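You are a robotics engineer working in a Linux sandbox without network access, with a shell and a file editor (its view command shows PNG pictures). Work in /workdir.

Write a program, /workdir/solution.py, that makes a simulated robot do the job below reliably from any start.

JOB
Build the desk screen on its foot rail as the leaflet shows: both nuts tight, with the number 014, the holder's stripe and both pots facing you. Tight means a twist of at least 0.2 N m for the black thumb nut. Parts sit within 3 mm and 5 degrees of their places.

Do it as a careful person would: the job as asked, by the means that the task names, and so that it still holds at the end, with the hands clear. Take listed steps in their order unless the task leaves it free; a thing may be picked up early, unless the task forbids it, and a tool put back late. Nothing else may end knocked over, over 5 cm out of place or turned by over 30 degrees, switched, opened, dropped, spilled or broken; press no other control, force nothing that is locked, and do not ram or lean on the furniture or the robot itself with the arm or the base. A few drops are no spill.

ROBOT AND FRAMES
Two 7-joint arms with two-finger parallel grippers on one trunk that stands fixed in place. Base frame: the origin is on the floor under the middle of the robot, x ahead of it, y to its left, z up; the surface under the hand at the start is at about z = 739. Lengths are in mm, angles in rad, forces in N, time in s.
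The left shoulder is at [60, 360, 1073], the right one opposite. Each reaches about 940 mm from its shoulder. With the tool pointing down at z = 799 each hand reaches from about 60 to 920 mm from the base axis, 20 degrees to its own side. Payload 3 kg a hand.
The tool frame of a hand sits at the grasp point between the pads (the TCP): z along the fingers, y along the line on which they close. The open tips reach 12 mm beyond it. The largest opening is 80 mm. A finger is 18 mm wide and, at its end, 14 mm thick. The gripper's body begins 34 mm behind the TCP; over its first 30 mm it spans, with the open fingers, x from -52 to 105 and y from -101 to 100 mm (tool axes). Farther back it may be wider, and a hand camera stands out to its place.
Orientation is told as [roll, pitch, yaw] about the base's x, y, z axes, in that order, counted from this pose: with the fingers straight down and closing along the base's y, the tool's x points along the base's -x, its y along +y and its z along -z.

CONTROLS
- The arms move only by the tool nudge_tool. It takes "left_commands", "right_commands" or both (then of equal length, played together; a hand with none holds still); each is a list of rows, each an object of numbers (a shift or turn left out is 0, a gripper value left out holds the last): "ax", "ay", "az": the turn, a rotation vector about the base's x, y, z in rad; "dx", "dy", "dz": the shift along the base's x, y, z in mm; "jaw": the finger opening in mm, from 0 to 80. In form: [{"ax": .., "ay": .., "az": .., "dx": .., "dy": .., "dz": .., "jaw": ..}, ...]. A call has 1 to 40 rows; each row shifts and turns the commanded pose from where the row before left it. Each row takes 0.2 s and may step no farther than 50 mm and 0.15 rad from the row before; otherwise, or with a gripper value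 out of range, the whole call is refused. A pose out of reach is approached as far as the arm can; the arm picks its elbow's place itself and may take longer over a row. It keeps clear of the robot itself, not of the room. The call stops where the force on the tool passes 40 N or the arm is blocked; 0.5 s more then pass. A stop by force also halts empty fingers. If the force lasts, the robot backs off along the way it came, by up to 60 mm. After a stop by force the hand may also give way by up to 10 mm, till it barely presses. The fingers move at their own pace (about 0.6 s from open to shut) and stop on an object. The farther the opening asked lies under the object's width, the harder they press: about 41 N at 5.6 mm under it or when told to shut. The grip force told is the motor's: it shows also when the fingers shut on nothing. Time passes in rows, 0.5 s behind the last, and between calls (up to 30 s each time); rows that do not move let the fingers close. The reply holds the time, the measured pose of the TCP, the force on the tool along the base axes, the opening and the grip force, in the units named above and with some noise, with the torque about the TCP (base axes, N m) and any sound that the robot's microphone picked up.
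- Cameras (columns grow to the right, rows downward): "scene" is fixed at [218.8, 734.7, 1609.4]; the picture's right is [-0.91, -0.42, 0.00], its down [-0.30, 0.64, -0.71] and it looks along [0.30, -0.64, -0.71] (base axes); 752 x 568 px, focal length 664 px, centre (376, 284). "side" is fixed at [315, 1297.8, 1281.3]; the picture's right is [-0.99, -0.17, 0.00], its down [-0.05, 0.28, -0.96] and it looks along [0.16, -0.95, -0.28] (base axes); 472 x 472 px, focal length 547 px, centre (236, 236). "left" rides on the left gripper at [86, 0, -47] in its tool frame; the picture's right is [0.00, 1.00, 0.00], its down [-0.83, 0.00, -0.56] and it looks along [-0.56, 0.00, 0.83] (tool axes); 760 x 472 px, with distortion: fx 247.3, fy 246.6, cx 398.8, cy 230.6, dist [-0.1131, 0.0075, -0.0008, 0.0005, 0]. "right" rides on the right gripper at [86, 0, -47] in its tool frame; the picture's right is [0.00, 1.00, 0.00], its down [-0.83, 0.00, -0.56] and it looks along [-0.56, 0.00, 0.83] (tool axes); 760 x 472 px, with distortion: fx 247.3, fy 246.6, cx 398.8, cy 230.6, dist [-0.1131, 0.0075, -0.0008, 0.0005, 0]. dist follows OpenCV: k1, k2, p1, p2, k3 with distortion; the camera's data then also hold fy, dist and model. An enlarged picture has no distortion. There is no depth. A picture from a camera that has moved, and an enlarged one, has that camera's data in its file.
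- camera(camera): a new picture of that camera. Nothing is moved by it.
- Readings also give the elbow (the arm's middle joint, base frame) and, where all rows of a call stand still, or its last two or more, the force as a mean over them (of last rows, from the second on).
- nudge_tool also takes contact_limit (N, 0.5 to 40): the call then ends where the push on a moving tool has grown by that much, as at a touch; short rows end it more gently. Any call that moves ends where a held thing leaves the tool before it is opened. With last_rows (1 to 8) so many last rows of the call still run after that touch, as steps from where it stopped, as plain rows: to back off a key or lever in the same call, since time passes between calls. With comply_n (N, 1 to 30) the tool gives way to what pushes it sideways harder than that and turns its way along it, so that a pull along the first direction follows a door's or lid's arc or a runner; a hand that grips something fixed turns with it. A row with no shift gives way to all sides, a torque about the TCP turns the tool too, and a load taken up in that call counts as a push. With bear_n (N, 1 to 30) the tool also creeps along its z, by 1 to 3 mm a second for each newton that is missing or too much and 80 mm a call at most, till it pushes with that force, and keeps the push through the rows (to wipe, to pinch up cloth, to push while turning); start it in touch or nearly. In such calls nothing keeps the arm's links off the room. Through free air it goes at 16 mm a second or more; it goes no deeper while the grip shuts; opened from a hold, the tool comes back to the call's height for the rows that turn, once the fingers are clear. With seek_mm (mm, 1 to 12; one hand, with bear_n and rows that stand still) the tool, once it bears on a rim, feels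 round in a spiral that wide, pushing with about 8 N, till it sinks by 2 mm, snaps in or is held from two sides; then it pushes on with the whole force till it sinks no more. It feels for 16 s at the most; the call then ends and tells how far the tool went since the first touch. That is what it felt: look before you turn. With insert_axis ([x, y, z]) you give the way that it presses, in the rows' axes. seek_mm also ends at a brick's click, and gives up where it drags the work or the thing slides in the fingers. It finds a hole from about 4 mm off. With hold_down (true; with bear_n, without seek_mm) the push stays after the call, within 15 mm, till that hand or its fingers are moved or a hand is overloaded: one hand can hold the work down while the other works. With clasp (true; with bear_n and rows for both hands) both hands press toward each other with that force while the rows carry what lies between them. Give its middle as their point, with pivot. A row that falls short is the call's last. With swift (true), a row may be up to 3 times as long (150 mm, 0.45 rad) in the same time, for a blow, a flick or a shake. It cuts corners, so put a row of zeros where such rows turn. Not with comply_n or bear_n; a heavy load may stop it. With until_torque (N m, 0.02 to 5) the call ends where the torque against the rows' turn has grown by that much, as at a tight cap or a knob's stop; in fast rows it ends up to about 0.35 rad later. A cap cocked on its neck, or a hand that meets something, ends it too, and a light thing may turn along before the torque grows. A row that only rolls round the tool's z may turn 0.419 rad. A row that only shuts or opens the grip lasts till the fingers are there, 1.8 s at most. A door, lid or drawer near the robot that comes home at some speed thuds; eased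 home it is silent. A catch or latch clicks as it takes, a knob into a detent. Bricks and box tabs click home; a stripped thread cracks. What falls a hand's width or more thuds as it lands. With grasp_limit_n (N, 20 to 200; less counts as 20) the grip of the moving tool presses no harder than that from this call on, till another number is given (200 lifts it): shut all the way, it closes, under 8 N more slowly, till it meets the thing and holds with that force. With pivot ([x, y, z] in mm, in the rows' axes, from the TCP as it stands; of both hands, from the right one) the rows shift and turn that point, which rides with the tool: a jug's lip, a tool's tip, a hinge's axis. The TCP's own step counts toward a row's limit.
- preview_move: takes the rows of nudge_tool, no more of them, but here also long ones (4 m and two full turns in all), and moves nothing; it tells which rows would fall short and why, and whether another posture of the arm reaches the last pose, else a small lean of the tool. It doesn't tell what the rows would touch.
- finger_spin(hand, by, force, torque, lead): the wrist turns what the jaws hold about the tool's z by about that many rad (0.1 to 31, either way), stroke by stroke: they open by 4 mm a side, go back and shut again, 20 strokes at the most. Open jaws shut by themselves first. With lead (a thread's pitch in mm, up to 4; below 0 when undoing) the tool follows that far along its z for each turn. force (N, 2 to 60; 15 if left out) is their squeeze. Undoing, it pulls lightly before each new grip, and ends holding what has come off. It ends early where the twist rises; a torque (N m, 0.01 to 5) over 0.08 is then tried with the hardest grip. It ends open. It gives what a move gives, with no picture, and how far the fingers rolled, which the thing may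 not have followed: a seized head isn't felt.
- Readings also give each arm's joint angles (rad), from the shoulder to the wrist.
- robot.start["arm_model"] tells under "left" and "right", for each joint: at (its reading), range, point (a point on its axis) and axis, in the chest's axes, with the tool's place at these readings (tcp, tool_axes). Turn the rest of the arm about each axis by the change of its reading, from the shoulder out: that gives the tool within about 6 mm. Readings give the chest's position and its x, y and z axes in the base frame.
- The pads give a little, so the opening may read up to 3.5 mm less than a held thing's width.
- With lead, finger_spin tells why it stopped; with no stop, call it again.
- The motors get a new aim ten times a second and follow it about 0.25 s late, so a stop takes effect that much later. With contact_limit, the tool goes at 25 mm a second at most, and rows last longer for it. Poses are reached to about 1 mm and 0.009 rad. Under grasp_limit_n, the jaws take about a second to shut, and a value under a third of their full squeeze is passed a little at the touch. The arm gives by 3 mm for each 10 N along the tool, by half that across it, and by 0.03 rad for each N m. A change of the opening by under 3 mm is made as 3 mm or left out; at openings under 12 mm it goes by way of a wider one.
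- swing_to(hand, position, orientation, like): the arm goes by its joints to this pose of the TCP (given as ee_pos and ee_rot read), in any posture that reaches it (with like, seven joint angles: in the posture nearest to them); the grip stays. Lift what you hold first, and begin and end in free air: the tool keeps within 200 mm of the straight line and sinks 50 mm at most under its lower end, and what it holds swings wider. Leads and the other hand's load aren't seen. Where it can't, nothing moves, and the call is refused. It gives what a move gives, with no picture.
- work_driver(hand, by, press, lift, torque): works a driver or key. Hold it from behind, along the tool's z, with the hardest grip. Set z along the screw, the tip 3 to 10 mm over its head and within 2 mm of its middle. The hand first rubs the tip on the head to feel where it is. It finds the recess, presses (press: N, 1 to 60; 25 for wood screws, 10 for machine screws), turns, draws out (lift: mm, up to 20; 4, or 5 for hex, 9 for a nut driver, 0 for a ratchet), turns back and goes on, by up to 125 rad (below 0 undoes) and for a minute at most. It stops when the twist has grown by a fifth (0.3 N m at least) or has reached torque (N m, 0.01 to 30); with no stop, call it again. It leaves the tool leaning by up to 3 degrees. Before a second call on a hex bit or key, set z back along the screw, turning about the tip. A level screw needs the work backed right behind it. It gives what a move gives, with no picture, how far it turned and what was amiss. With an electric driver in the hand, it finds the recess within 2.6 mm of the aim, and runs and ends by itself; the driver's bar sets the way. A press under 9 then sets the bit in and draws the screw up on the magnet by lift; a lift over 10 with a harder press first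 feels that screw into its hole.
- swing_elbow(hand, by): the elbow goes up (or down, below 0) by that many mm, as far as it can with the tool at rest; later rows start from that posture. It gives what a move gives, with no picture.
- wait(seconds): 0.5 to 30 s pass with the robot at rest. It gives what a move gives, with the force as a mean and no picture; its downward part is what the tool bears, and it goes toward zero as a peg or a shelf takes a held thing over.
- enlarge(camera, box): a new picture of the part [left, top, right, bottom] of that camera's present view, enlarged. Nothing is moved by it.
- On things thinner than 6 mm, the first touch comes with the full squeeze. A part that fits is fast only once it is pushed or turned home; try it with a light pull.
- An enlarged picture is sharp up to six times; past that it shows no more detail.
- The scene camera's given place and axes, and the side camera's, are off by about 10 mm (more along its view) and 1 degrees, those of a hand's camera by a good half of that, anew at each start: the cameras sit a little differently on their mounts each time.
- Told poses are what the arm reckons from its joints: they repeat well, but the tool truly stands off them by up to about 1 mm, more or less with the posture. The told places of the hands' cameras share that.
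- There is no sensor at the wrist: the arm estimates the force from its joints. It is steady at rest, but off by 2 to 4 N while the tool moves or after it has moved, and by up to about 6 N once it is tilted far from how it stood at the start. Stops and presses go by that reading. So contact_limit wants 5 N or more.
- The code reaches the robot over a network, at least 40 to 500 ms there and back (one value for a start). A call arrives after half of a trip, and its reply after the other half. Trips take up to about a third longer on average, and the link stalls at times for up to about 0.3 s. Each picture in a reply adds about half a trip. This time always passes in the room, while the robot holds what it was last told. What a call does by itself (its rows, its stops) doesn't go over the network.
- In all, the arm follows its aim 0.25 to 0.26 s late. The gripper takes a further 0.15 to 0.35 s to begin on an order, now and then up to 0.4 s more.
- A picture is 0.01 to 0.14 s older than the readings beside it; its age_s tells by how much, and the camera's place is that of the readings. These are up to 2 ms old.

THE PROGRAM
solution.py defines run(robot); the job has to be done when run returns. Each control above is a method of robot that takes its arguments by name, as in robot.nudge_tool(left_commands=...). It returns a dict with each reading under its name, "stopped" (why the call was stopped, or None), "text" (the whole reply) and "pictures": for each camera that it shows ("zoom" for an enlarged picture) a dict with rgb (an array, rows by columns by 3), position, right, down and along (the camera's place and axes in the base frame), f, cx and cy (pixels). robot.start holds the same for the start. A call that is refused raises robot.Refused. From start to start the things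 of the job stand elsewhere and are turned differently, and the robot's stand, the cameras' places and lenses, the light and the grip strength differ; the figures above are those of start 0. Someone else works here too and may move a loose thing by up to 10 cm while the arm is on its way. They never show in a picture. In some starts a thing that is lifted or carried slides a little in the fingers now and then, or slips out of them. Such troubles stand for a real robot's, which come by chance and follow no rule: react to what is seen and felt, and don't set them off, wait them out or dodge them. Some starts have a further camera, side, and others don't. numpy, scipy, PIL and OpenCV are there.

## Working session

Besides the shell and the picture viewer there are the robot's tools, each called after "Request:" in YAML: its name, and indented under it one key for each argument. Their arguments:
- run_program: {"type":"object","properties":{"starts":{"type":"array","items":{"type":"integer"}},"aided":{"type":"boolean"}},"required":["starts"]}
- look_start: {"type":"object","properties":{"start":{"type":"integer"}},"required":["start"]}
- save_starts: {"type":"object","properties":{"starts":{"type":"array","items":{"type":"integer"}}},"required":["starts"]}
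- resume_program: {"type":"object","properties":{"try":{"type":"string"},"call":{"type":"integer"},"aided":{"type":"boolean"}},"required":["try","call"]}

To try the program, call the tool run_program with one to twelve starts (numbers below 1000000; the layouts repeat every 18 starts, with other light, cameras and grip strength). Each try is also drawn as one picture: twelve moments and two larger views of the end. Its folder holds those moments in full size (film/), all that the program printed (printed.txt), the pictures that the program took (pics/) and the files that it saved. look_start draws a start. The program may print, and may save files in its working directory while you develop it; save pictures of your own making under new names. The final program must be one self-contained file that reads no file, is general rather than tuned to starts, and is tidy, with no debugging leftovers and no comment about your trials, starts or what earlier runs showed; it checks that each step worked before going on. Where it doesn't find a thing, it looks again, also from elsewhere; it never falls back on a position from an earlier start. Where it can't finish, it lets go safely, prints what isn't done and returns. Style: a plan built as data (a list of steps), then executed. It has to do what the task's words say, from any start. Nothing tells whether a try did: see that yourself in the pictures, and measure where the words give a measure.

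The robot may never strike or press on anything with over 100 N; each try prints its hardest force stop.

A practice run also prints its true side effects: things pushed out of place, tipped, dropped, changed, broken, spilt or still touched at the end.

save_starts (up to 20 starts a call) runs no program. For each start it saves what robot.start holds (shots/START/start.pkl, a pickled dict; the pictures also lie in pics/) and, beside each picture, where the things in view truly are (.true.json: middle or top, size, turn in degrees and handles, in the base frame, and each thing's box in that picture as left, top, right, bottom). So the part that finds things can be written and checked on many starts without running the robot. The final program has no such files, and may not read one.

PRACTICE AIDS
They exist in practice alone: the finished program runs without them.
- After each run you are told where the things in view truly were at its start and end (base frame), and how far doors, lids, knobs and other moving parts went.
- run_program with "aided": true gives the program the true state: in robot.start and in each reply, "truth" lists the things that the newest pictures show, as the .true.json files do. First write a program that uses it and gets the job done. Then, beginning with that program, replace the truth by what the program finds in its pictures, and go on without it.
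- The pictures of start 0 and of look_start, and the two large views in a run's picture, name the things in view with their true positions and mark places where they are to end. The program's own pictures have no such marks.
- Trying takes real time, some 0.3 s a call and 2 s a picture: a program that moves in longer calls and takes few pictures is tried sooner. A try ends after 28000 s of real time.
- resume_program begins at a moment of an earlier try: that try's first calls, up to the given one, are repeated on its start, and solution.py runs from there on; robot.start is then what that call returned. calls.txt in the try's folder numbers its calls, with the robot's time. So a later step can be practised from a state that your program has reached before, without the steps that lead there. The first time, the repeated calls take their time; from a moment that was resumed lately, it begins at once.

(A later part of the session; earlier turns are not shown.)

```bash
cd /workdir/dev; wc -l src/*; cat src/00_head.py src/10_geometry.py src/20_shape.py src/25_parts.py
```

```text
     9 src/00_head.py
   145 src/10_geometry.py
   127 src/20_shape.py
   119 src/25_parts.py
    29 src/26_steps.py
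    82 src/27_grips.py
   182 src/30_fit.py
   221 src/35_survey.py
   159 src/37_find.py
   229 src/40_arm.py
    71 src/50_world.py
   226 src/60_plan.py
   323 src/70_skills.py
     9 src/80_run.py
  1931 total
"""Builds the desk screen on its foot rail as the leaflet shows."""
import itertools
from dataclasses import dataclass
from functools import cached_property

import cv2
import numpy as np
from scipy import ndimage
from scipy.spatial.transform import Rotation
# ---------------------------------------------------------------- poses and boxes

X, Y, Z = np.eye(3)


def unit(v):
    v = np.asarray(v, float)
    return v / (np.linalg.norm(v, axis=-1, keepdims=True) + 1e-12)


def pose(p=(0, 0, 0), R=None):
    """A 4 x 4 pose from a place and a rotation matrix."""
    T = np.eye(4)
    T[:3, 3] = p
    if R is not None:
        T[:3, :3] = R
    return T


def turn(rotvec):
    return cv2.Rodrigues(np.asarray(rotvec, float))[0]


def rotvec(R):
    return Rotation.from_matrix(R).as_rotvec()


def inverse(T):
    return pose(-T[:3, :3].T @ T[:3, 3], T[:3, :3].T)


def apply(T, points):
    return np.asarray(points, float) @ T[:3, :3].T + T[:3, 3]


def transformed(poses, rows, points=True):
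    """Each of the points (or directions) under each of the poses."""
    result = rows @ poses[:, :3, :3].transpose(0, 2, 1)
    return result + poses[:, None, :3, 3] if points else result


def shifted(T, step):
    """The pose moved by a step in base axes."""
    return pose(step) @ T


def twisted(T, about, by):
    """The pose turned by a rotation vector (base axes) round a point."""
    return pose(about, turn(by)) @ pose(-np.asarray(about, float)) @ T


def frame(z, y):
    """The rotation with that z axis and its y axis as near as can be to y."""
    z = unit(z)
    x = unit(np.cross(y, z))
    return np.column_stack([x, np.cross(z, x), z])


def between(A, B, share):
    w = rotvec(B[:3, :3] @ A[:3, :3].T)
    return pose(A[:3, 3] + share * (B[:3, 3] - A[:3, 3]), turn(share * w) @ A[:3, :3])


def apart(A, B):
    """Distance and angle between two poses."""
    cosine = (np.trace(A[:3, :3].T @ B[:3, :3]) - 1) / 2
    return np.linalg.norm(A[:3, 3] - B[:3, 3]), np.arccos(np.clip(cosine, -1, 1))


class Boxes:
    """Oriented boxes: middles (n, 3), axes as columns (n, 3, 3) and half sizes (n, 3)."""

    def __init__(self, middle=(), axes=(), half=()):
        self.middle = np.reshape(middle, (-1, 3)).astype(float)
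        self.axes = np.reshape(axes, (-1, 3, 3)).astype(float)
        self.half = np.reshape(half, (-1, 3)).astype(float)

    @staticmethod
    def spanning(corners):
        """Upright boxes from pairs of opposite corners."""
        corners = np.reshape(corners, (-1, 2, 3))
        return Boxes(corners.mean(1), [np.eye(3)] * len(corners), np.ptp(corners, axis=1) / 2)

    @staticmethod
    def join(many):
        many = list(many) + [Boxes()]
        return Boxes(*(np.concatenate([getattr(b, key) for b in many]) for key in ("middle", "axes", "half")))

    def __len__(self):
        return len(self.middle)

    def __getitem__(self, which):
        return Boxes(self.middle[which], self.axes[which], self.half[which])

    def at(self, T):
        """The boxes under a pose, or under each of many poses."""
        T = np.reshape(T, (-1, 4, 4))
        return Boxes(transformed(T, self.middle), T[:, None, :3, :3] @ self.axes, np.tile(self.half, (len(T), 1)))

    def grown(self, by):
        return Boxes(self.middle, self.axes, np.maximum(self.half + by, 0.01))

    def corners(self):
        signs = np.array(list(itertools.product((-1, 1), repeat=3)))
        return self.middle[:, None] + np.einsum("bij,bkj->bki", self.axes, signs * self.half[:, None])

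    def contain(self, points):
        """For each point and box, whether the point is inside."""
        local = np.einsum("pbi,bij->pbj", points[:, None] - self.middle, self.axes)
        return (np.abs(local) <= self.half).all(-1)

    def crossing(self, eye, points):
        """Where the rays from the eye (0) to the points (1) enter and leave each box."""
        start, half = np.einsum("bi,bij->jb", eye - self.middle, self.axes)[:, None], self.half.T[:, None]
        way = (points - eye) @ self.axes.transpose(2, 1, 0) + 1e-9
        a, b = (-half - start) / way, (half - start) / way
        return np.minimum(a, b).max(0), np.maximum(a, b).min(0)

    def hide(self, eye, points):
        """Which points are hidden from the eye."""
        if not len(self) or not len(points):
            return np.zeros(len(points), bool)
        enter, leave = self.crossing(eye, points)
        return ((enter < leave) & (enter < 1) & (leave > 0)).any(1)

    def gaps(self, other, far=60.0):
        """For each box the gap to the nearest of the other boxes, by separating axes (at most far)."""
        result = np.full(len(self), far)
        if not len(self) or not len(other):
            return result
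        if len(self) > 3000:
            return np.concatenate([self[k:k + 3000].gaps(other, far) for k in range(0, len(self), 3000)])
        offset = self.middle[:, None] - other.middle
        outside = np.abs(offset.transpose(1, 0, 2) @ other.axes).transpose(1, 0, 2) - other.half
        rough = np.linalg.norm(np.maximum(outside, 0), axis=-1) - np.linalg.norm(self.half, axis=1)[:, None]
        i, j = np.nonzero(rough < far)
        A, B = self.axes[i].transpose(0, 2, 1), other.axes[j].transpose(0, 2, 1)
        mixed = np.cross(A[:, :, None], B[:, None]).reshape(-1, 9, 3)
        tests = unit(np.concatenate([A, B, mixed], 1))
        gap = np.abs(tests @ offset[i, j][:, :, None])[..., 0]
        gap -= (np.abs(tests @ self.axes[i]) * self.half[i][:, None]).sum(-1)
        gap -= (np.abs(tests @ other.axes[j]) * other.half[j][:, None]).sum(-1)
        gap[np.linalg.norm(tests, axis=-1) < 0.5] = -1e9
        np.minimum.at(result, i, gap.max(1, initial=-1e9))
        return result
# ---------------------------------------------------------------- shapes

COLOURS = GREY, WOOD, BLACK, BLUE, GREEN, ORANGE = range(6)  # white counts as grey


class Shape:
    """A solid of blocks and rods less some cuts, with samples of its edges and of its coloured faces.

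    An edge sample is a row: point, direction, the normals of its two faces, the radius of its rounding.
    A face sample is a row: point, normal, colour, the weight it has in a match.
    """

    STEP = 1.25

    def __init__(self, size, blocks=(), cuts=(), rods=(), marks=()):
        """blocks: (corner, corner, rounding, colour); cuts: (corner, corner); rods along z: (x, y, z0, z1,
        radius, colour); marks on a face: (outline, normal, colour). All lengths are multiplied by size."""
        blocks = [(*size * np.array(b[:2], float), *b[2:]) for b in blocks]
        cuts = size * np.array(cuts, float)
        rods = [(*size * np.array(rod[:5], float), rod[5]) for rod in rods]
        marks = [(size * outline, normal, colour) for outline, normal, colour in marks]
        spans = [b[:2] for b in blocks] + [((x - r, y - r, z0), (x + r, y + r, z1)) for x, y, z0, z1, r, _ in rods]
        self.boxes = Boxes.spanning(spans)
        self.cuts = Boxes.spanning(cuts)
        self.round = np.arange(len(spans)) >= len(blocks)
        self.opaque = self.boxes.grown(-0.5)
        self.opaque.half[self.round, :2] *= 0.72
        self.hull = Boxes.spanning([self.boxes.corners().min((0, 1)), self.boxes.corners().max((0, 1))])
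        self.middle = self.boxes.middle[0]
        edges = [self._box_edges(box, b[2]) for box, b in zip(self.boxes, blocks)]
        edges += [self._box_edges(box, 0.0) for box in self.cuts]
        edges += [self._rod_edges(*rod[:5]) for rod in rods]
        edges += [self.line(a, b, n, n) for outline, n, _ in marks for a, b in zip(outline, np.roll(outline, 1, 0))]
        self.edges = np.concatenate(edges)
        colours = [b[3] for b in blocks] + [rod[5] for rod in rods]
        faces = [self._box_faces(box, colour, marks) for box, colour in zip(self.opaque.grown(0.5), colours)]
        faces += [[np.r_[np.mean(outline, 0), normal, colour, 4]] for outline, normal, colour in marks]
        self.faces = np.concatenate(faces)

    @classmethod
    def line(cls, a, b, n1, n2, radius=0.0, trim=0.0):
        a, b = np.asarray(a, float), np.asarray(b, float)
        length = np.linalg.norm(b - a)
        count = max(1, round((length - 2 * trim) / cls.STEP))
        share = (trim + (np.arange(count) + 0.5) / count * (length - 2 * trim)) / length
        return np.c_[a + share[:, None] * (b - a), np.tile(np.r_[unit(b - a), n1, n2, radius], (count, 1))]

    def filled(self, points):
        beside = self.round & (np.linalg.norm((points[:, None] - self.boxes.middle)[..., :2], axis=-1) > self.boxes.half[:, 0])
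        return (self.boxes.contain(points) & ~beside).any(1) & ~self.cuts.contain(points).any(1)

    def _box_edges(self, box, rounding):
        """The stretches of a box's edges that are edges of the whole solid."""
        middle, half, rows = box.middle[0], box.half[0], []
        radii = np.broadcast_to(rounding, 3)
        for k, a, b in itertools.product(range(3), (-1, 1), (-1, 1)):
            along, u, v = np.roll(np.eye(3), -k, 0)
            at = middle + (a * u + b * v) * half
            samples = self.line(at - along * half, at + along * half, a * u, b * v, radii[k], radii.max())
            ways = np.array([u + v, u - v, -u + v, -u - v])
            full = np.array([self.filled(samples[:, :3] + 0.2 * way) for way in ways]).T
            convex, concave = full.sum(1) == 1, full.sum(1) == 3
            out = np.where(convex[:, None], -ways[full.argmax(1)], ways[full.argmin(1)])
            samples[:, 6:9], samples[:, 9:12] = out * u, out * v
            samples[concave, 12] = 0
            rows.append(samples[convex | concave])
        return np.concatenate(rows)

    def _rod_edges(self, x, y, z0, z1, radius):
        rows = [self.line((x + a * radius, y + b * radius, z0), (x + a * radius, y + b * radius, z1),
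                          a * X, b * Y, -radius, 1.0) for a in (-1, 1) for b in (-1, 1)]
        angles = np.linspace(0, 2 * np.pi, max(16, round(2 * np.pi * radius / self.STEP)), endpoint=False)
        for z, end in ((z0, -Z), (z1, Z)):
            for out in np.c_[np.cos(angles), np.sin(angles), 0 * angles]:
                rows.append([np.r_[(x, y, z) + radius * out, np.cross(Z, out), out, end, 0.0]])
        return np.concatenate(rows)

    def _box_faces(self, box, colour, marks):
        middle, half, rows = box.middle[0], box.half[0], []
        counts = np.clip(np.round(half / 7), 1, 14).astype(int)
        for k, side in itertools.product(range(3), (-1, 1)):
            grid = [[side] if i == k else ((np.arange(n) + 0.5) / n * 2 - 1) for i, n in enumerate(counts)]
            points = middle + np.array(list(itertools.product(*grid))) * half
            normal = side * np.eye(3)[k]
            bare = ~self.cuts.grown(1.5).contain(points).any(1) & ~self.filled(points + 2 * half.min() * normal)
            for outline, _, _ in marks:
                bare &= ~Boxes.spanning([np.min(outline, 0), np.max(outline, 0)]).grown(1.5).contain(points)[:, 0]
            rows += [np.r_[p, normal, colour, 1 if colour != BLACK else 2] for p in points[bare]]
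        return np.reshape(rows, (-1, 8))

    def hides(self, eye, points):
        """Which points (in the shape's frame) it hides from the eye; its cuts let the sight through."""
        enter, leave = self.opaque.crossing(eye, points)
        leave = np.minimum(leave, 1)
        blocked = (enter < leave) & (leave > 0)
        if len(self.cuts):
            opens, closes = self.cuts.grown(0.6).crossing(eye, points)
            blocked &= ~((opens[:, None] <= enter[..., None]) & (closes[:, None] >= leave[..., None])).any(-1)
        return blocked.any(1)

    def outline(self, eye, edges):
        """Where the edge samples show from the eye, how blurred they are, and which of them can be seen."""
        point, along, n1, n2, radius = edges[:, :3], edges[:, 3:6], edges[:, 6:9], edges[:, 9:12], edges[:, 12:]
        round_rod, radius = radius[:, 0] < 0, np.abs(radius)
        axis = point - radius * (n1 + n2)
        sight = unit(eye - axis)
        f1, f2 = (sight * n1).sum(1), (sight * n2).sum(1)
        rim = (f1 > 0) != (f2 > 0)
        out = unit(np.cross(along, sight))
        out *= np.sign((out * (n1 + n2)).sum(1))[:, None]
        shown = axis + radius * np.where(rim[:, None], out, unit(n1 + n2))
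        seen = (rim | ((f1 > 0) & (f2 > 0) & ~round_rod)) & (np.abs((sight * along).sum(1)) < 0.97)
        seen &= rim | (radius[:, 0] < 2)
        seen[seen] = ~self.hides(eye, shown[seen])
        return shown, np.where(rim, 0.0, 0.6 * radius[:, 0]), seen


class Wire:
    """Bare lines that are always in sight."""

    def __init__(self, lines):
        self.edges = np.concatenate([Shape.line(a, b, X, X, trim=0.5) for a, b in lines])
        self.middle = np.zeros(3)

    @staticmethod
    def outline(eye, edges):
        return edges[:, :3], np.zeros(len(edges)), np.ones(len(edges), bool)
# ---------------------------------------------------------------- the parts, in mm at the usual size
# A part's x runs along the screen to the robot's right, its y away from the robot, its z up from its underside.

RAIL_TOP, SPIGOT_X, SPIGOT_TOP = 15.6, 205.5, 56.0
POST_TOP, STUD_TOP, PANEL_TOP, POCKET_RAIL_TOP, TOP_RAIL_TOP = 222.3, 248.0, 95.2, 30.0, 14.0
POCKET_X, POCKET_TOP, PEG_X, PEG_LENGTH, HOLDER_TOP, SLOT_FLOOR = 100.2, 22.1, 40.0, 11.0, 16.0, 3.5
TILES = {"tile 0": (-40.1, 17.8), "tile 1": (-1.1, 12.8), "tile 4": (40.0, 19.8)}  # the slot's x, half the width
POTS = {"caddy": (-POCKET_X, 38.0, ORANGE), "cup": (POCKET_X, 75.0, GREEN)}
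SIDES = (-1, 1)
STANDS = ("post board", "tile stand", "holder rest")
LONG = ("panel", "top rail", "pocket rail", "post")
FACES = (Z, Y, -Y, -Z, X, -X)
RESTS = {"post": (Z, X, Y), "panel": (Z, Y), "pocket rail": (Z, -Z, -Y), "top rail": (Z, Y), "nut": (Z, X),
         "post board": (Z,), "tile stand": (Z,), "holder rest": (Z, Y)}  # what can be up, if not any of the faces


def ring(x, z, radius):
    angles = np.linspace(0, 2 * np.pi, 12, endpoint=False)
    return np.c_[x + radius * np.cos(angles), radius * np.sin(angles), np.full(12, z)]


def shape_of(kind, size):
    """The shape of a kind of part, for a kit of that relative size."""
    def pot(top, colour):
        return dict(blocks=[((-28, -22, 0), (28, 22, top), (1, 1, 4.7), colour),
                            ((-10, 22, top - 4), (10, 30, top), 0, colour),
                            ((-10, 27.1, top - 20), (10, 30, top - 4), 0, colour)],
                    cuts=[((-25.3, -19.3, 3), (25.3, 19.3, top))])

    stripe = np.array([(-55.3, -11.9, 4.2), (55.3, -11.9, 4.2), (55.3, -11.9, 9.7), (-55.3, -11.9, 9.7)])
    plans = {
        "foot rail": dict(blocks=[((-223.6, -16.1, 0), (223.6, 16.1, RAIL_TOP), 1.6, GREY)]
                          + [((k * SPIGOT_X - 5.85, -5.85, RAIL_TOP), (k * SPIGOT_X + 5.85, 5.85, SPIGOT_TOP), 1.5, BLACK)
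                             for k in SIDES]
                          + [((k * 223.6, -11.9, 0), (k * 245.5, 11.9, 2.5), 0, GREY) for k in SIDES]),
        "post": dict(blocks=[((-16, -12, 0), (16, 12, POST_TOP), 1, GREY)],
                     cuts=[((k * 9.1, -6.4, 0), (k * 16, 6.4, POST_TOP)) for k in SIDES],
                     rods=[(0, 0, POST_TOP, STUD_TOP, 2.8, GREY)]),
        "panel": dict(blocks=[((-195.6, -6.05, 0), (195.6, 6.05, PANEL_TOP), 1, WOOD)]),
        "pocket rail": dict(blocks=[((-195.6, -6, 0), (195.6, 6, POCKET_RAIL_TOP), 1.1, GREY)]
                            + [((k * POCKET_X - 13.4, -17.1, 1), (k * POCKET_X + 13.4, -6, POCKET_TOP), 0.5, BLACK)
                               for k in SIDES],
                            cuts=[((k * POCKET_X - 10.4, -14, 4), (k * POCKET_X + 10.4, -9, POCKET_TOP)) for k in SIDES]),
        "top rail": dict(blocks=[((-223.5, -13.1, 0), (223.5, 13.1, TOP_RAIL_TOP), 0, GREY)],
                         marks=[(ring(k * x, TOP_RAIL_TOP, r), Z, BLACK) for k in SIDES
                                for x, r in ((SPIGOT_X, 3.9), (PEG_X, 4.3))]),
        "nut": dict(rods=[(0, 0, 3.5, 16, 13.5, BLACK), (0, 0, 0, 3.5, 7, BLACK)], marks=[(ring(0, 16, 3.35), Z, BLACK)]),
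        "holder": dict(blocks=[((-65.8, -11.9, 0), (65.8, 11.9, HOLDER_TOP), 1.3, BLUE)],
                       cuts=[((x - half - 0.55, -3.5 / size, SLOT_FLOOR), (x + half + 0.55, 3.5 / size, HOLDER_TOP))
                             for x, half in TILES.values()],
                       rods=[(k * PEG_X, 0, -PEG_LENGTH, 0, 3.0, BLUE) for k in SIDES], marks=[(stripe, -Y, GREY)]),
        **{name: dict(blocks=[((-half, -3 / size, 0), (half, 3 / size, 52), 0.7, BLUE)])
           for name, (_, half) in TILES.items()},
        **{name: pot(top, colour) for name, (_, top, colour) in POTS.items()},
        "post board": dict(blocks=[((-70, -35, 0), (70, 35, 12), 1, WOOD)]
                           + [((k * 35 - 5.5, -5.5, 12), (k * 35 + 5.5, 5.5, 30), 1, WOOD) for k in SIDES]),
        "tile stand": dict(blocks=[((-95, -18, 0), (95, 18, 15), 1, WOOD)]),
        "holder rest": dict(blocks=[((-70, -20, 0), (70, 20, 16), 1, WOOD)]),
    }
    return Shape(size, **plans[kind])


@dataclass(eq=False)
class Part:
    kind: str
    shape: Shape
    pose: np.ndarray = None
    merit: float = 0.0   # how well the last survey bore it out
    fixed: bool = False  # built into the screen

    @property
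    def boxes(self):
        return self.shape.boxes.at(self.pose)

    @property
    def opaque(self):
        return self.shape.opaque.at(self.pose)

    @property
    def middle(self):
        return apply(self.pose, self.shape.middle)


def lowest(shape, T):
    return shape.boxes.at(T).corners()[..., 2].min()


def resting(shape, up, yaw, place, level):
    """The pose of a shape that lies on a level surface, with that axis up and its middle over the place."""
    T = pose((*place[:2], 0), turn(yaw * Z) @ frame(up, np.roll(up, -1)).T) @ pose(-shape.middle)
    return shifted(T, (level - lowest(shape, T)) * Z)


def tippy(shape, T):
    """Whether a shape that stands like that is easily tipped over."""
    corners = shape.boxes.corners().reshape(-1, 3)
    heights = corners @ T[2, :3]
    return np.ptp(heights) > 3 * np.sort(np.ptp(corners[heights < heights.min() + 1], axis=0))[1]


def levelled(shape, T, most):
    """The pose with its most upright axis set upright, if that moves no part of the shape by more than most."""
    axis = T[:3, np.abs(T[2, :3]).argmax()]
    level = twisted(T, apply(T, shape.middle), np.cross(axis * np.sign(axis[2]), Z))
    corners = shape.hull.corners()[0]
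    return level if np.abs(apply(level, corners) - apply(T, corners)).max() < most else None


def on_table(shape, T, table, most=2.5):
    """The pose set flat on the table, if it nearly is so."""
    level = levelled(shape, T, most)
    if level is not None and abs(lowest(shape, level) - table) < most:
        return shifted(level, (table - lowest(shape, level)) * Z)


def leeway_about(T, axis, across, along, about, tip):
    """Leeway in a pose's own axes, from that across, along and about an axis of the base frame, and tipping it."""
    share = (axis @ T[:3, :3]) ** 2
    return np.r_[share / along ** 2 + (1 - share) / across ** 2, share / about ** 2 + (1 - share) / tip ** 2] ** -0.5
```

```bash
cd /workdir/dev; cat src/26_steps.py src/27_grips.py src/30_fit.py
```

```text
# ---------------------------------------------------------------- the plan: the leaflet's steps in their order

@dataclass(frozen=True)
class Step:
    name: str
    kind: str     # the part that goes in
    place: tuple  # where it ends, from the middle of the foot rail's underside
    seat: str     # the part that takes it
    depth: float  # how far it slides down into or onto that part
    joint: tuple = (0, 0, 0)  # its point that meets the seat first, on either side


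DECK = RAIL_TOP + POST_TOP + TOP_RAIL_TOP
PLAN = [
    Step("left post", "post", (-SPIGOT_X, 0, RAIL_TOP), "foot rail", SPIGOT_TOP - RAIL_TOP),
    Step("right post", "post", (SPIGOT_X, 0, RAIL_TOP), "foot rail", SPIGOT_TOP - RAIL_TOP),
    Step("lower panel", "panel", (0, 0, RAIL_TOP), "post", POST_TOP, (195, 0, 0)),
    Step("pocket rail", "pocket rail", (0, 0, RAIL_TOP + PANEL_TOP), "post", POST_TOP - PANEL_TOP, (195, 0, 0)),
    Step("upper panel", "panel", (0, 0, RAIL_TOP + PANEL_TOP + POCKET_RAIL_TOP), "post",
         POST_TOP - PANEL_TOP - POCKET_RAIL_TOP, (195, 0, 0)),
    Step("top rail", "top rail", (0, 0, RAIL_TOP + POST_TOP), "post", STUD_TOP - POST_TOP, (SPIGOT_X, 0, 0)),
    Step("left nut", "nut", (-SPIGOT_X, 0, DECK), "top rail", STUD_TOP - POST_TOP - TOP_RAIL_TOP),
    Step("right nut", "nut", (SPIGOT_X, 0, DECK), "top rail", STUD_TOP - POST_TOP - TOP_RAIL_TOP),
    Step("holder", "holder", (0, 0, DECK), "top rail", PEG_LENGTH, (0, 0, -PEG_LENGTH)),
    *[Step(kind, kind, (x, 0, DECK + SLOT_FLOOR), "holder", HOLDER_TOP - SLOT_FLOOR) for kind, (x, _) in TILES.items()],
    *[Step(kind, kind, (x, -40, RAIL_TOP + PANEL_TOP + POCKET_TOP + 4 - top), "pocket rail", 16, (0, 28.5, top - 20))
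      for kind, (x, top, _) in POTS.items()],
]
LAST_STEP = {step.kind: step for step in PLAN}
# ---------------------------------------------------------------- the gripper and its grips

DOWN = np.diag([-1.0, 1.0, -1.0])  # the tool's axes at zero roll, pitch and yaw
OPEN = 80.0
FINGERS = 6  # how many of the hand's boxes are the fingers'


def pointing(yaw, pitch=0.0):
    return turn(yaw * Z) @ turn(pitch * Y) @ DOWN


def hand_boxes(opening):
    """The gripper in its tool frame: the fingers, then its body, its plug, its camera and its flange."""
    fingers = [((-half, k * (opening / 2 + inner), z0), (half, k * (opening / 2 + outer), z1)) for k in SIDES
               for half, inner, outer, z0, z1 in ((9, 0, 14.5, -6, 12), (9.5, 6, 20.5, -14, -6), (10.5, 11, 26, -34, -14))]
    return Boxes.spanning(fingers + [((-31, -102, -100), (31, 102, -34)), ((-53, -17, -80), (-31, 17, -34)),
                                     ((31, -18, -85), (108, 18, -36)), ((-48, -62, -160), (48, 62, -100))])


def hands_at(tools, openings, swept=0.0):
    """The gripper's boxes at many poses and openings, drawn out backward by swept."""
    shut = hand_boxes(0)
    boxes = Boxes(shut.middle - swept / 2 * Z, shut.axes, shut.half + swept / 2 * Z).at(tools)
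    spread = np.multiply.outer(np.broadcast_to(openings, len(tools)) / 2, np.sign(shut.middle[:, 1]))
    boxes.middle += (spread[..., None] * tools[:, None, :3, 1]).reshape(-1, 3)
    return boxes


def pinches(kind, size):
    """Where the pads can take a kind of part: (closing axis, width, the points between the pads, cost)."""
    if kind == "post":
        spots = [z * Z for z in (214, 217, 195, 150, 110, 60, 15)]
        return [(Y, 24, spots, 0), (X, 32, spots[2:], 0.6)]
    if kind == "nut":
        return [(turn(k * np.pi / 6 * Z)[0], 27, [12 * Z], 0) for k in range(6)] + [(Z, 16, [8 * Z], 1)]
    if kind in TILES:
        spots = [z * Z for z in (40, 26, 12)]
        return [(Y, 6 / size, spots, 0), (X, 2 * TILES[kind][1], spots, 1)]
    if kind in POTS:
        z = POTS[kind][1] - 11
        return [(X, 56, [(0, -12, z), (0, 0, z)], 0), (Y, 52, [(0, 4, z)], 0.6), (Y, 2.7, [(0, -20.65, z)], 1.5),
                (X, 2.7, [(k * 26.65, 0, z) for k in SIDES], 1.5)]
    width, height, z, places = {"panel": (12.1, PANEL_TOP, 77, (45, 90, 160)), "holder": (23.8, HOLDER_TOP, 8, (22, 56)),
                                "pocket rail": (12, POCKET_RAIL_TOP, 19, (35, 68, 150)),
                                "top rail": (26.2, TOP_RAIL_TOP, 7, (45, 90, 160))}[kind]
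    spots = [(x, 0, z) for x in (0, *places, *-np.array(places))]
    return [(Y, width, spots, 0)] + [(Z, height, [(x, 0, height / 2) for x, _, _ in spots], 0.3)] * (height < 60)


class Grips:
    """The ways to hold a part: the tool's poses in its frame, the widths between the pads and what each costs."""

    PAD, PAD_AHEAD = 9.0, 3.0  # half a pad's side, and how far its middle lies beyond the TCP

    def __init__(self, kind, shape, size):
        rows, half = [], shape.boxes.half[0]
        deepest = half - np.clip(0.4 * half, 1.2, 3.5) * (kind != "nut")
        for axis, width, spots, cost in pinches(kind, size):
            for spot, angle, side in itertools.product(size * np.array(spots), np.arange(16) * np.pi / 8, SIDES):
                way = turn(angle * axis) @ (X if axis[2] else Z)
                toward = np.sign(way) * (np.abs(way) > 0.6)
                tip = (spot - shape.middle) * toward + self.PAD * (abs(np.cos(angle)) + abs(np.sin(angle)))
                spot = spot - toward * np.maximum(tip - deepest, 0)
                rows.append((pose(spot - self.PAD_AHEAD * way, frame(way, side * axis)), size * width, cost))
        tools, widths, costs = map(np.array, zip(*rows))
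        pad = np.mgrid[-8:9:2, 0:1, -8:9:2].reshape(3, -1).T + self.PAD_AHEAD * Z
        borne = np.min([[shape.filled(apply(tool, pad + k * (width / 2 - 0.8) * Y)).mean() for k in SIDES]
                        for tool, width in zip(tools, widths)], axis=1)
        keep = (borne > 0.15) & [self._clears(shape, tool, width) for tool, width in zip(tools, widths)]
        self.tools, self.widths, self.costs = tools[keep], widths[keep], (costs + 1.5 * (1 - borne) ** 2)[keep]

    @staticmethod
    def _clears(shape, tool, width):
        hand = hand_boxes(width + 2)
        fingers = hand.middle[:FINGERS, None] + hand.half[:FINGERS, None] * np.mgrid[-1:1:5j, -1:1:3j, -1:1:5j].reshape(3, -1).T
        return not shape.filled(apply(tool, fingers.reshape(-1, 3))).any() and hand[FINGERS:].at(tool).gaps(shape.boxes).min() > 2


def like_poses(kind, T):
    """The poses in which a part looks and fits as it does in that one."""
    count = 12 if kind == "nut" else 2 if kind in ("post", "panel", "top rail") else 1
    return np.array([T @ pose(R=turn(2 * np.pi * k / count * Z)) for k in range(count)])
# ---------------------------------------------------------------- pictures and edge fitting

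class View:
    """An undistorted picture with the pose of its camera (columns: right, down, along) in the base frame."""

    def __init__(self, picture, camera, tool=None, screens=None, hand=0):
        self.rgb = np.ascontiguousarray(picture["rgb"])
        self.smooth = cv2.GaussianBlur(self.rgb.astype(np.float32), (0, 0), 0.8)
        self.f, self.centre = picture["f"], np.array([picture["cx"], picture["cy"]]) - 0.5
        self.size = np.array(self.rgb.shape[1::-1])
        self.camera, self.tool, self.hand = camera, tool, hand
        self.screens = Boxes() if screens is None else screens

    @property
    def eye(self):
        return self.camera[:3, 3]

    def project(self, points):
        """Pixels and depths of points in the base frame."""
        local = (points - self.eye) @ self.camera[:3, :3]
        depth = local[..., 2]
        return self.f * local[..., :2] / np.maximum(depth, 1)[..., None] + self.centre, depth

    def rays(self, pixels):
        local = (pixels - self.centre) / self.f
        return unit(np.concatenate([local, np.ones_like(local[..., :1])], -1) @ self.camera[:3, :3].T)

    def shows(self, pixels, depth, margin=2):
        u, v, (width, height) = pixels[..., 0], pixels[..., 1], self.size - 1 - margin
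        return (depth > 20) & (u > margin) & (u < width) & (v > margin) & (v < height)


class EdgeSearch:
    """The steps in a picture that lie across a shape's edges, out to some reach (mm) on both sides."""

    SPAN = 12

    def __init__(self, shape, T, view, reach, others):
        eye = apply(inverse(T), view.eye)
        pixels, depth = view.project(apply(T, shape.edges[:, :3]))
        inside = np.nonzero(view.shows(pixels, depth))[0]
        stride = max(1, round(3 * np.median(depth[inside]) / view.f), len(inside) // 900) if len(inside) else 1
        edges = shape.edges[inside[::stride]]
        points, blur, seen = shape.outline(eye, edges)
        points = apply(T, points)
        seen[seen] = ~Boxes.join([others, view.screens]).hide(view.eye, points[seen])
        self.points, self.blur = points[seen], blur[seen]
        along = edges[seen, 3:6] @ T[:3, :3].T
        self.across = unit(np.cross(along, self.points - view.eye))
        pixels, _ = view.project(self.points)
        tangent = unit(view.project(self.points + 0.1 * along)[0] - pixels)
        normal = tangent[:, ::-1] * (1, -1)
        gain = ((view.project(self.points + 0.1 * self.across)[0] - pixels) * normal).sum(1) / 0.1
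        self.pixel = 1 / np.abs(gain)
        self.offset = self.strength = np.zeros((0, 1))
        if len(pixels):
            self._find_steps(view, pixels, tangent, normal * np.sign(gain)[:, None], reach)

    def _find_steps(self, view, pixels, tangent, normal, reach):
        pitch = np.maximum(0.7, reach / self.pixel / (self.SPAN - 2))[:, None]
        places = np.arange(-self.SPAN, self.SPAN + 1) * pitch
        grid = pixels[:, None] + places[..., None] * normal[:, None]
        profile = sum(cv2.remap(view.smooth, (grid + k * tangent[:, None]).astype(np.float32), None,
                                cv2.INTER_LINEAR, borderMode=cv2.BORDER_REPLICATE) for k in (-2.4, -0.8, 0.8, 2.4)) / 4
        light = (profile[:, 2:] + profile[:, :-2]).mean(-1) / 2
        step = np.linalg.norm(profile[:, 2:] - profile[:, :-2], axis=-1) / (light + 25)
        before, here, after = step[:, :-2], step[:, 1:-1], step[:, 2:]
        peak = (here >= before) & (here > after)
        fine = np.where(peak, 0.5 * (after - before) / (2 * here - before - after + 1e-9), 0)
        self.offset = (places[:, 2:-2] + fine * pitch) * self.pixel[:, None]
        self.strength = np.where(peak, here ** 2 / (here ** 2 + 0.045 ** 2) * (0.6 + 0.4 * np.minimum(here / 0.3, 1)), 0)


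def merged(searches):
    """One search with the samples of all."""
    for key in ("points", "across", "blur", "pixel", "offset", "strength"):
        setattr(searches[0], key, np.concatenate([getattr(search, key) for search in searches]))
    return searches[0]


def edge_targets(search, moved, spread):
    """For samples moved by that much: how far they should go on, how surely, and how well they match."""
    variance = spread ** 2 + search.blur ** 2 + (0.6 * search.pixel) ** 2
    miss = search.offset - moved[:, None]
    like = search.strength * np.exp(-0.5 * miss ** 2 / variance[:, None])
    match = like.sum(1)
    return (like * miss).sum(1) / (match + 1e-9), match / (match + 0.12) / variance, np.minimum(match, 1)


@dataclass
class Fit:
    pose: np.ndarray
    support: float = 0.0      # the share of the edges in sight that the pictures show
    samples: int = 0
    doubt: np.ndarray = None  # covariance of the shift and the turn, in the shape's own axes

    @property
    def merit(self):
        return self.support * self.samples / (self.samples + 25)


def fit_pose(shape, T, views, reach, leeway=None, others=None, start=None):
    """Lays a shape's edges on those in the pictures, from the pose start (or T) on.

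    leeway: how far it may shift (mm) and turn (rad) from T along and about its own axes.
    """
    leeway = np.array([30, 30, 30, 0.3, 0.3, 0.3] if leeway is None else leeway, float)
    stiffness = np.diag(1 / leeway ** 2)
    now, others = (T if start is None else start), (Boxes() if others is None else others)
    for last in (False, False, False, True):
        searches = [EdgeSearch(shape, now, view, reach, others) for view in views]
        searches = [s for s in searches if len(s.points)]
        if not searches:
            return Fit(now, doubt=np.diag(leeway ** 2))
        found = merged(searches)
        across = found.across @ now[:3, :3]
        slope = np.c_[across, np.cross(apply(inverse(now), found.points) - shape.middle, across)]
        gone = inverse(T) @ now
        gone = np.r_[apply(gone, shape.middle) - shape.middle, rotvec(gone[:3, :3])]
        change = np.zeros(6)
        for spread in np.geomspace(reach / 2, max(0.15, reach / 6), 10):
            miss, weight, match = edge_targets(found, slope @ change, spread)
            normal = (slope.T * weight) @ slope / 8 + stiffness
            change += np.linalg.solve(normal, slope.T @ (weight * miss) / 8 - stiffness @ (gone + change))
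        now = now @ pose(shape.middle + change[:3], turn(change[3:])) @ pose(-shape.middle)
        if not last:
            reach = max(0.9, reach / 2.2, min(reach, np.abs(slope @ change).max()))
    match = edge_targets(found, slope @ change, 0.3)[2]
    return Fit(now, float(match.mean()), len(match), np.linalg.inv(normal))


def search_pose(shape, T, views, leeway, others, pivot=None):
    """As fit_pose, but it also tries from farther off in those directions that have much leeway."""
    def fit(start):
        return fit_pose(shape, T, views, 3.5, leeway, others, start)

    pivot = shape.middle if pivot is None else pivot
    strides = np.r_[[5.0] * 3, [5.0 / max(30, np.linalg.norm(shape.hull.corners() - pivot, axis=-1).max())] * 3]
    hops = [k * strides * way for way, free in zip(np.eye(6), leeway / strides) for k in (-4, -2, -1, 1, 2, 4) if abs(k) < 2 * free]
    best = fit(T)
    for _ in range(4):
        rivals = [fit(best.pose @ pose(pivot + hop[:3], turn(hop[3:])) @ pose(-pivot)) for hop in hops]
        rival = max(rivals, key=lambda found: found.merit, default=best)
        if rival.merit < best.merit + 0.025:
            break
        best = rival
    return best


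def adjust(views, parts, size):
    """Fits parts that lie flat on the table, the table's height, the kit's size and the tilt of each hand's camera
    to the views all at once. Moves the parts and the views; gives the size."""
    leeway = np.r_[10, 0.02, [0.003] * 6, [5, 5, 0.05] * len(parts)]
    gone = np.zeros(len(leeway))
    for reach in (5, 4, 3, 2):
        searches, slopes = [], []
        for k, part in enumerate(parts):
            others = Boxes.join(other.opaque for other in parts if other is not part)
            for view in views:
                search = EdgeSearch(part.shape, part.pose, view, reach, others)
                if len(search.points):
                    across, lever = search.across, search.points - (*part.middle[:2], lowest(part.shape, part.pose))
                    slope = np.zeros((len(across), len(leeway)))
                    slope[:, :2] = np.c_[across[:, 2], (across * lever).sum(1)]
                    slope[:, 2 + 3 * view.hand:][:, :3] = np.cross(across, search.points - view.tool[:3, 3]) @ view.tool[:3, :3]
                    slope[:, 8 + 3 * k:][:, :3] = np.c_[across[:, :2], np.cross(lever, across)[:, 2]]
                    searches.append(search)
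                    slopes.append(slope)
        found, slope, change = merged(searches), np.concatenate(slopes), np.zeros(len(leeway))
        for spread in np.geomspace(reach / 2, reach / 6, 8):
            miss, weight, _ = edge_targets(found, slope @ change, spread)
            change += np.linalg.solve((slope.T * weight) @ slope / 8 + np.diag(leeway ** -2),
                                      slope.T @ (weight * miss) / 8 - (gone + change) / leeway ** 2)
        gone, size = gone + change, size * (1 + change[1])
        for part, (x, y, yaw) in zip(parts, change[8:].reshape(-1, 3)):
            T, level = pose(part.middle + (x, y, 0), turn(yaw * Z) @ part.pose[:3, :3]), lowest(part.shape, part.pose)
            part.shape = shape_of(part.kind, size)
            T = T @ pose(-part.shape.middle)
            part.pose = shifted(T, (level + change[0] - lowest(part.shape, T)) * Z)
        for view in views:
            view.camera = view.tool @ pose(R=turn(change[2 + 3 * view.hand:][:3])) @ inverse(view.tool) @ view.camera
    return size
```

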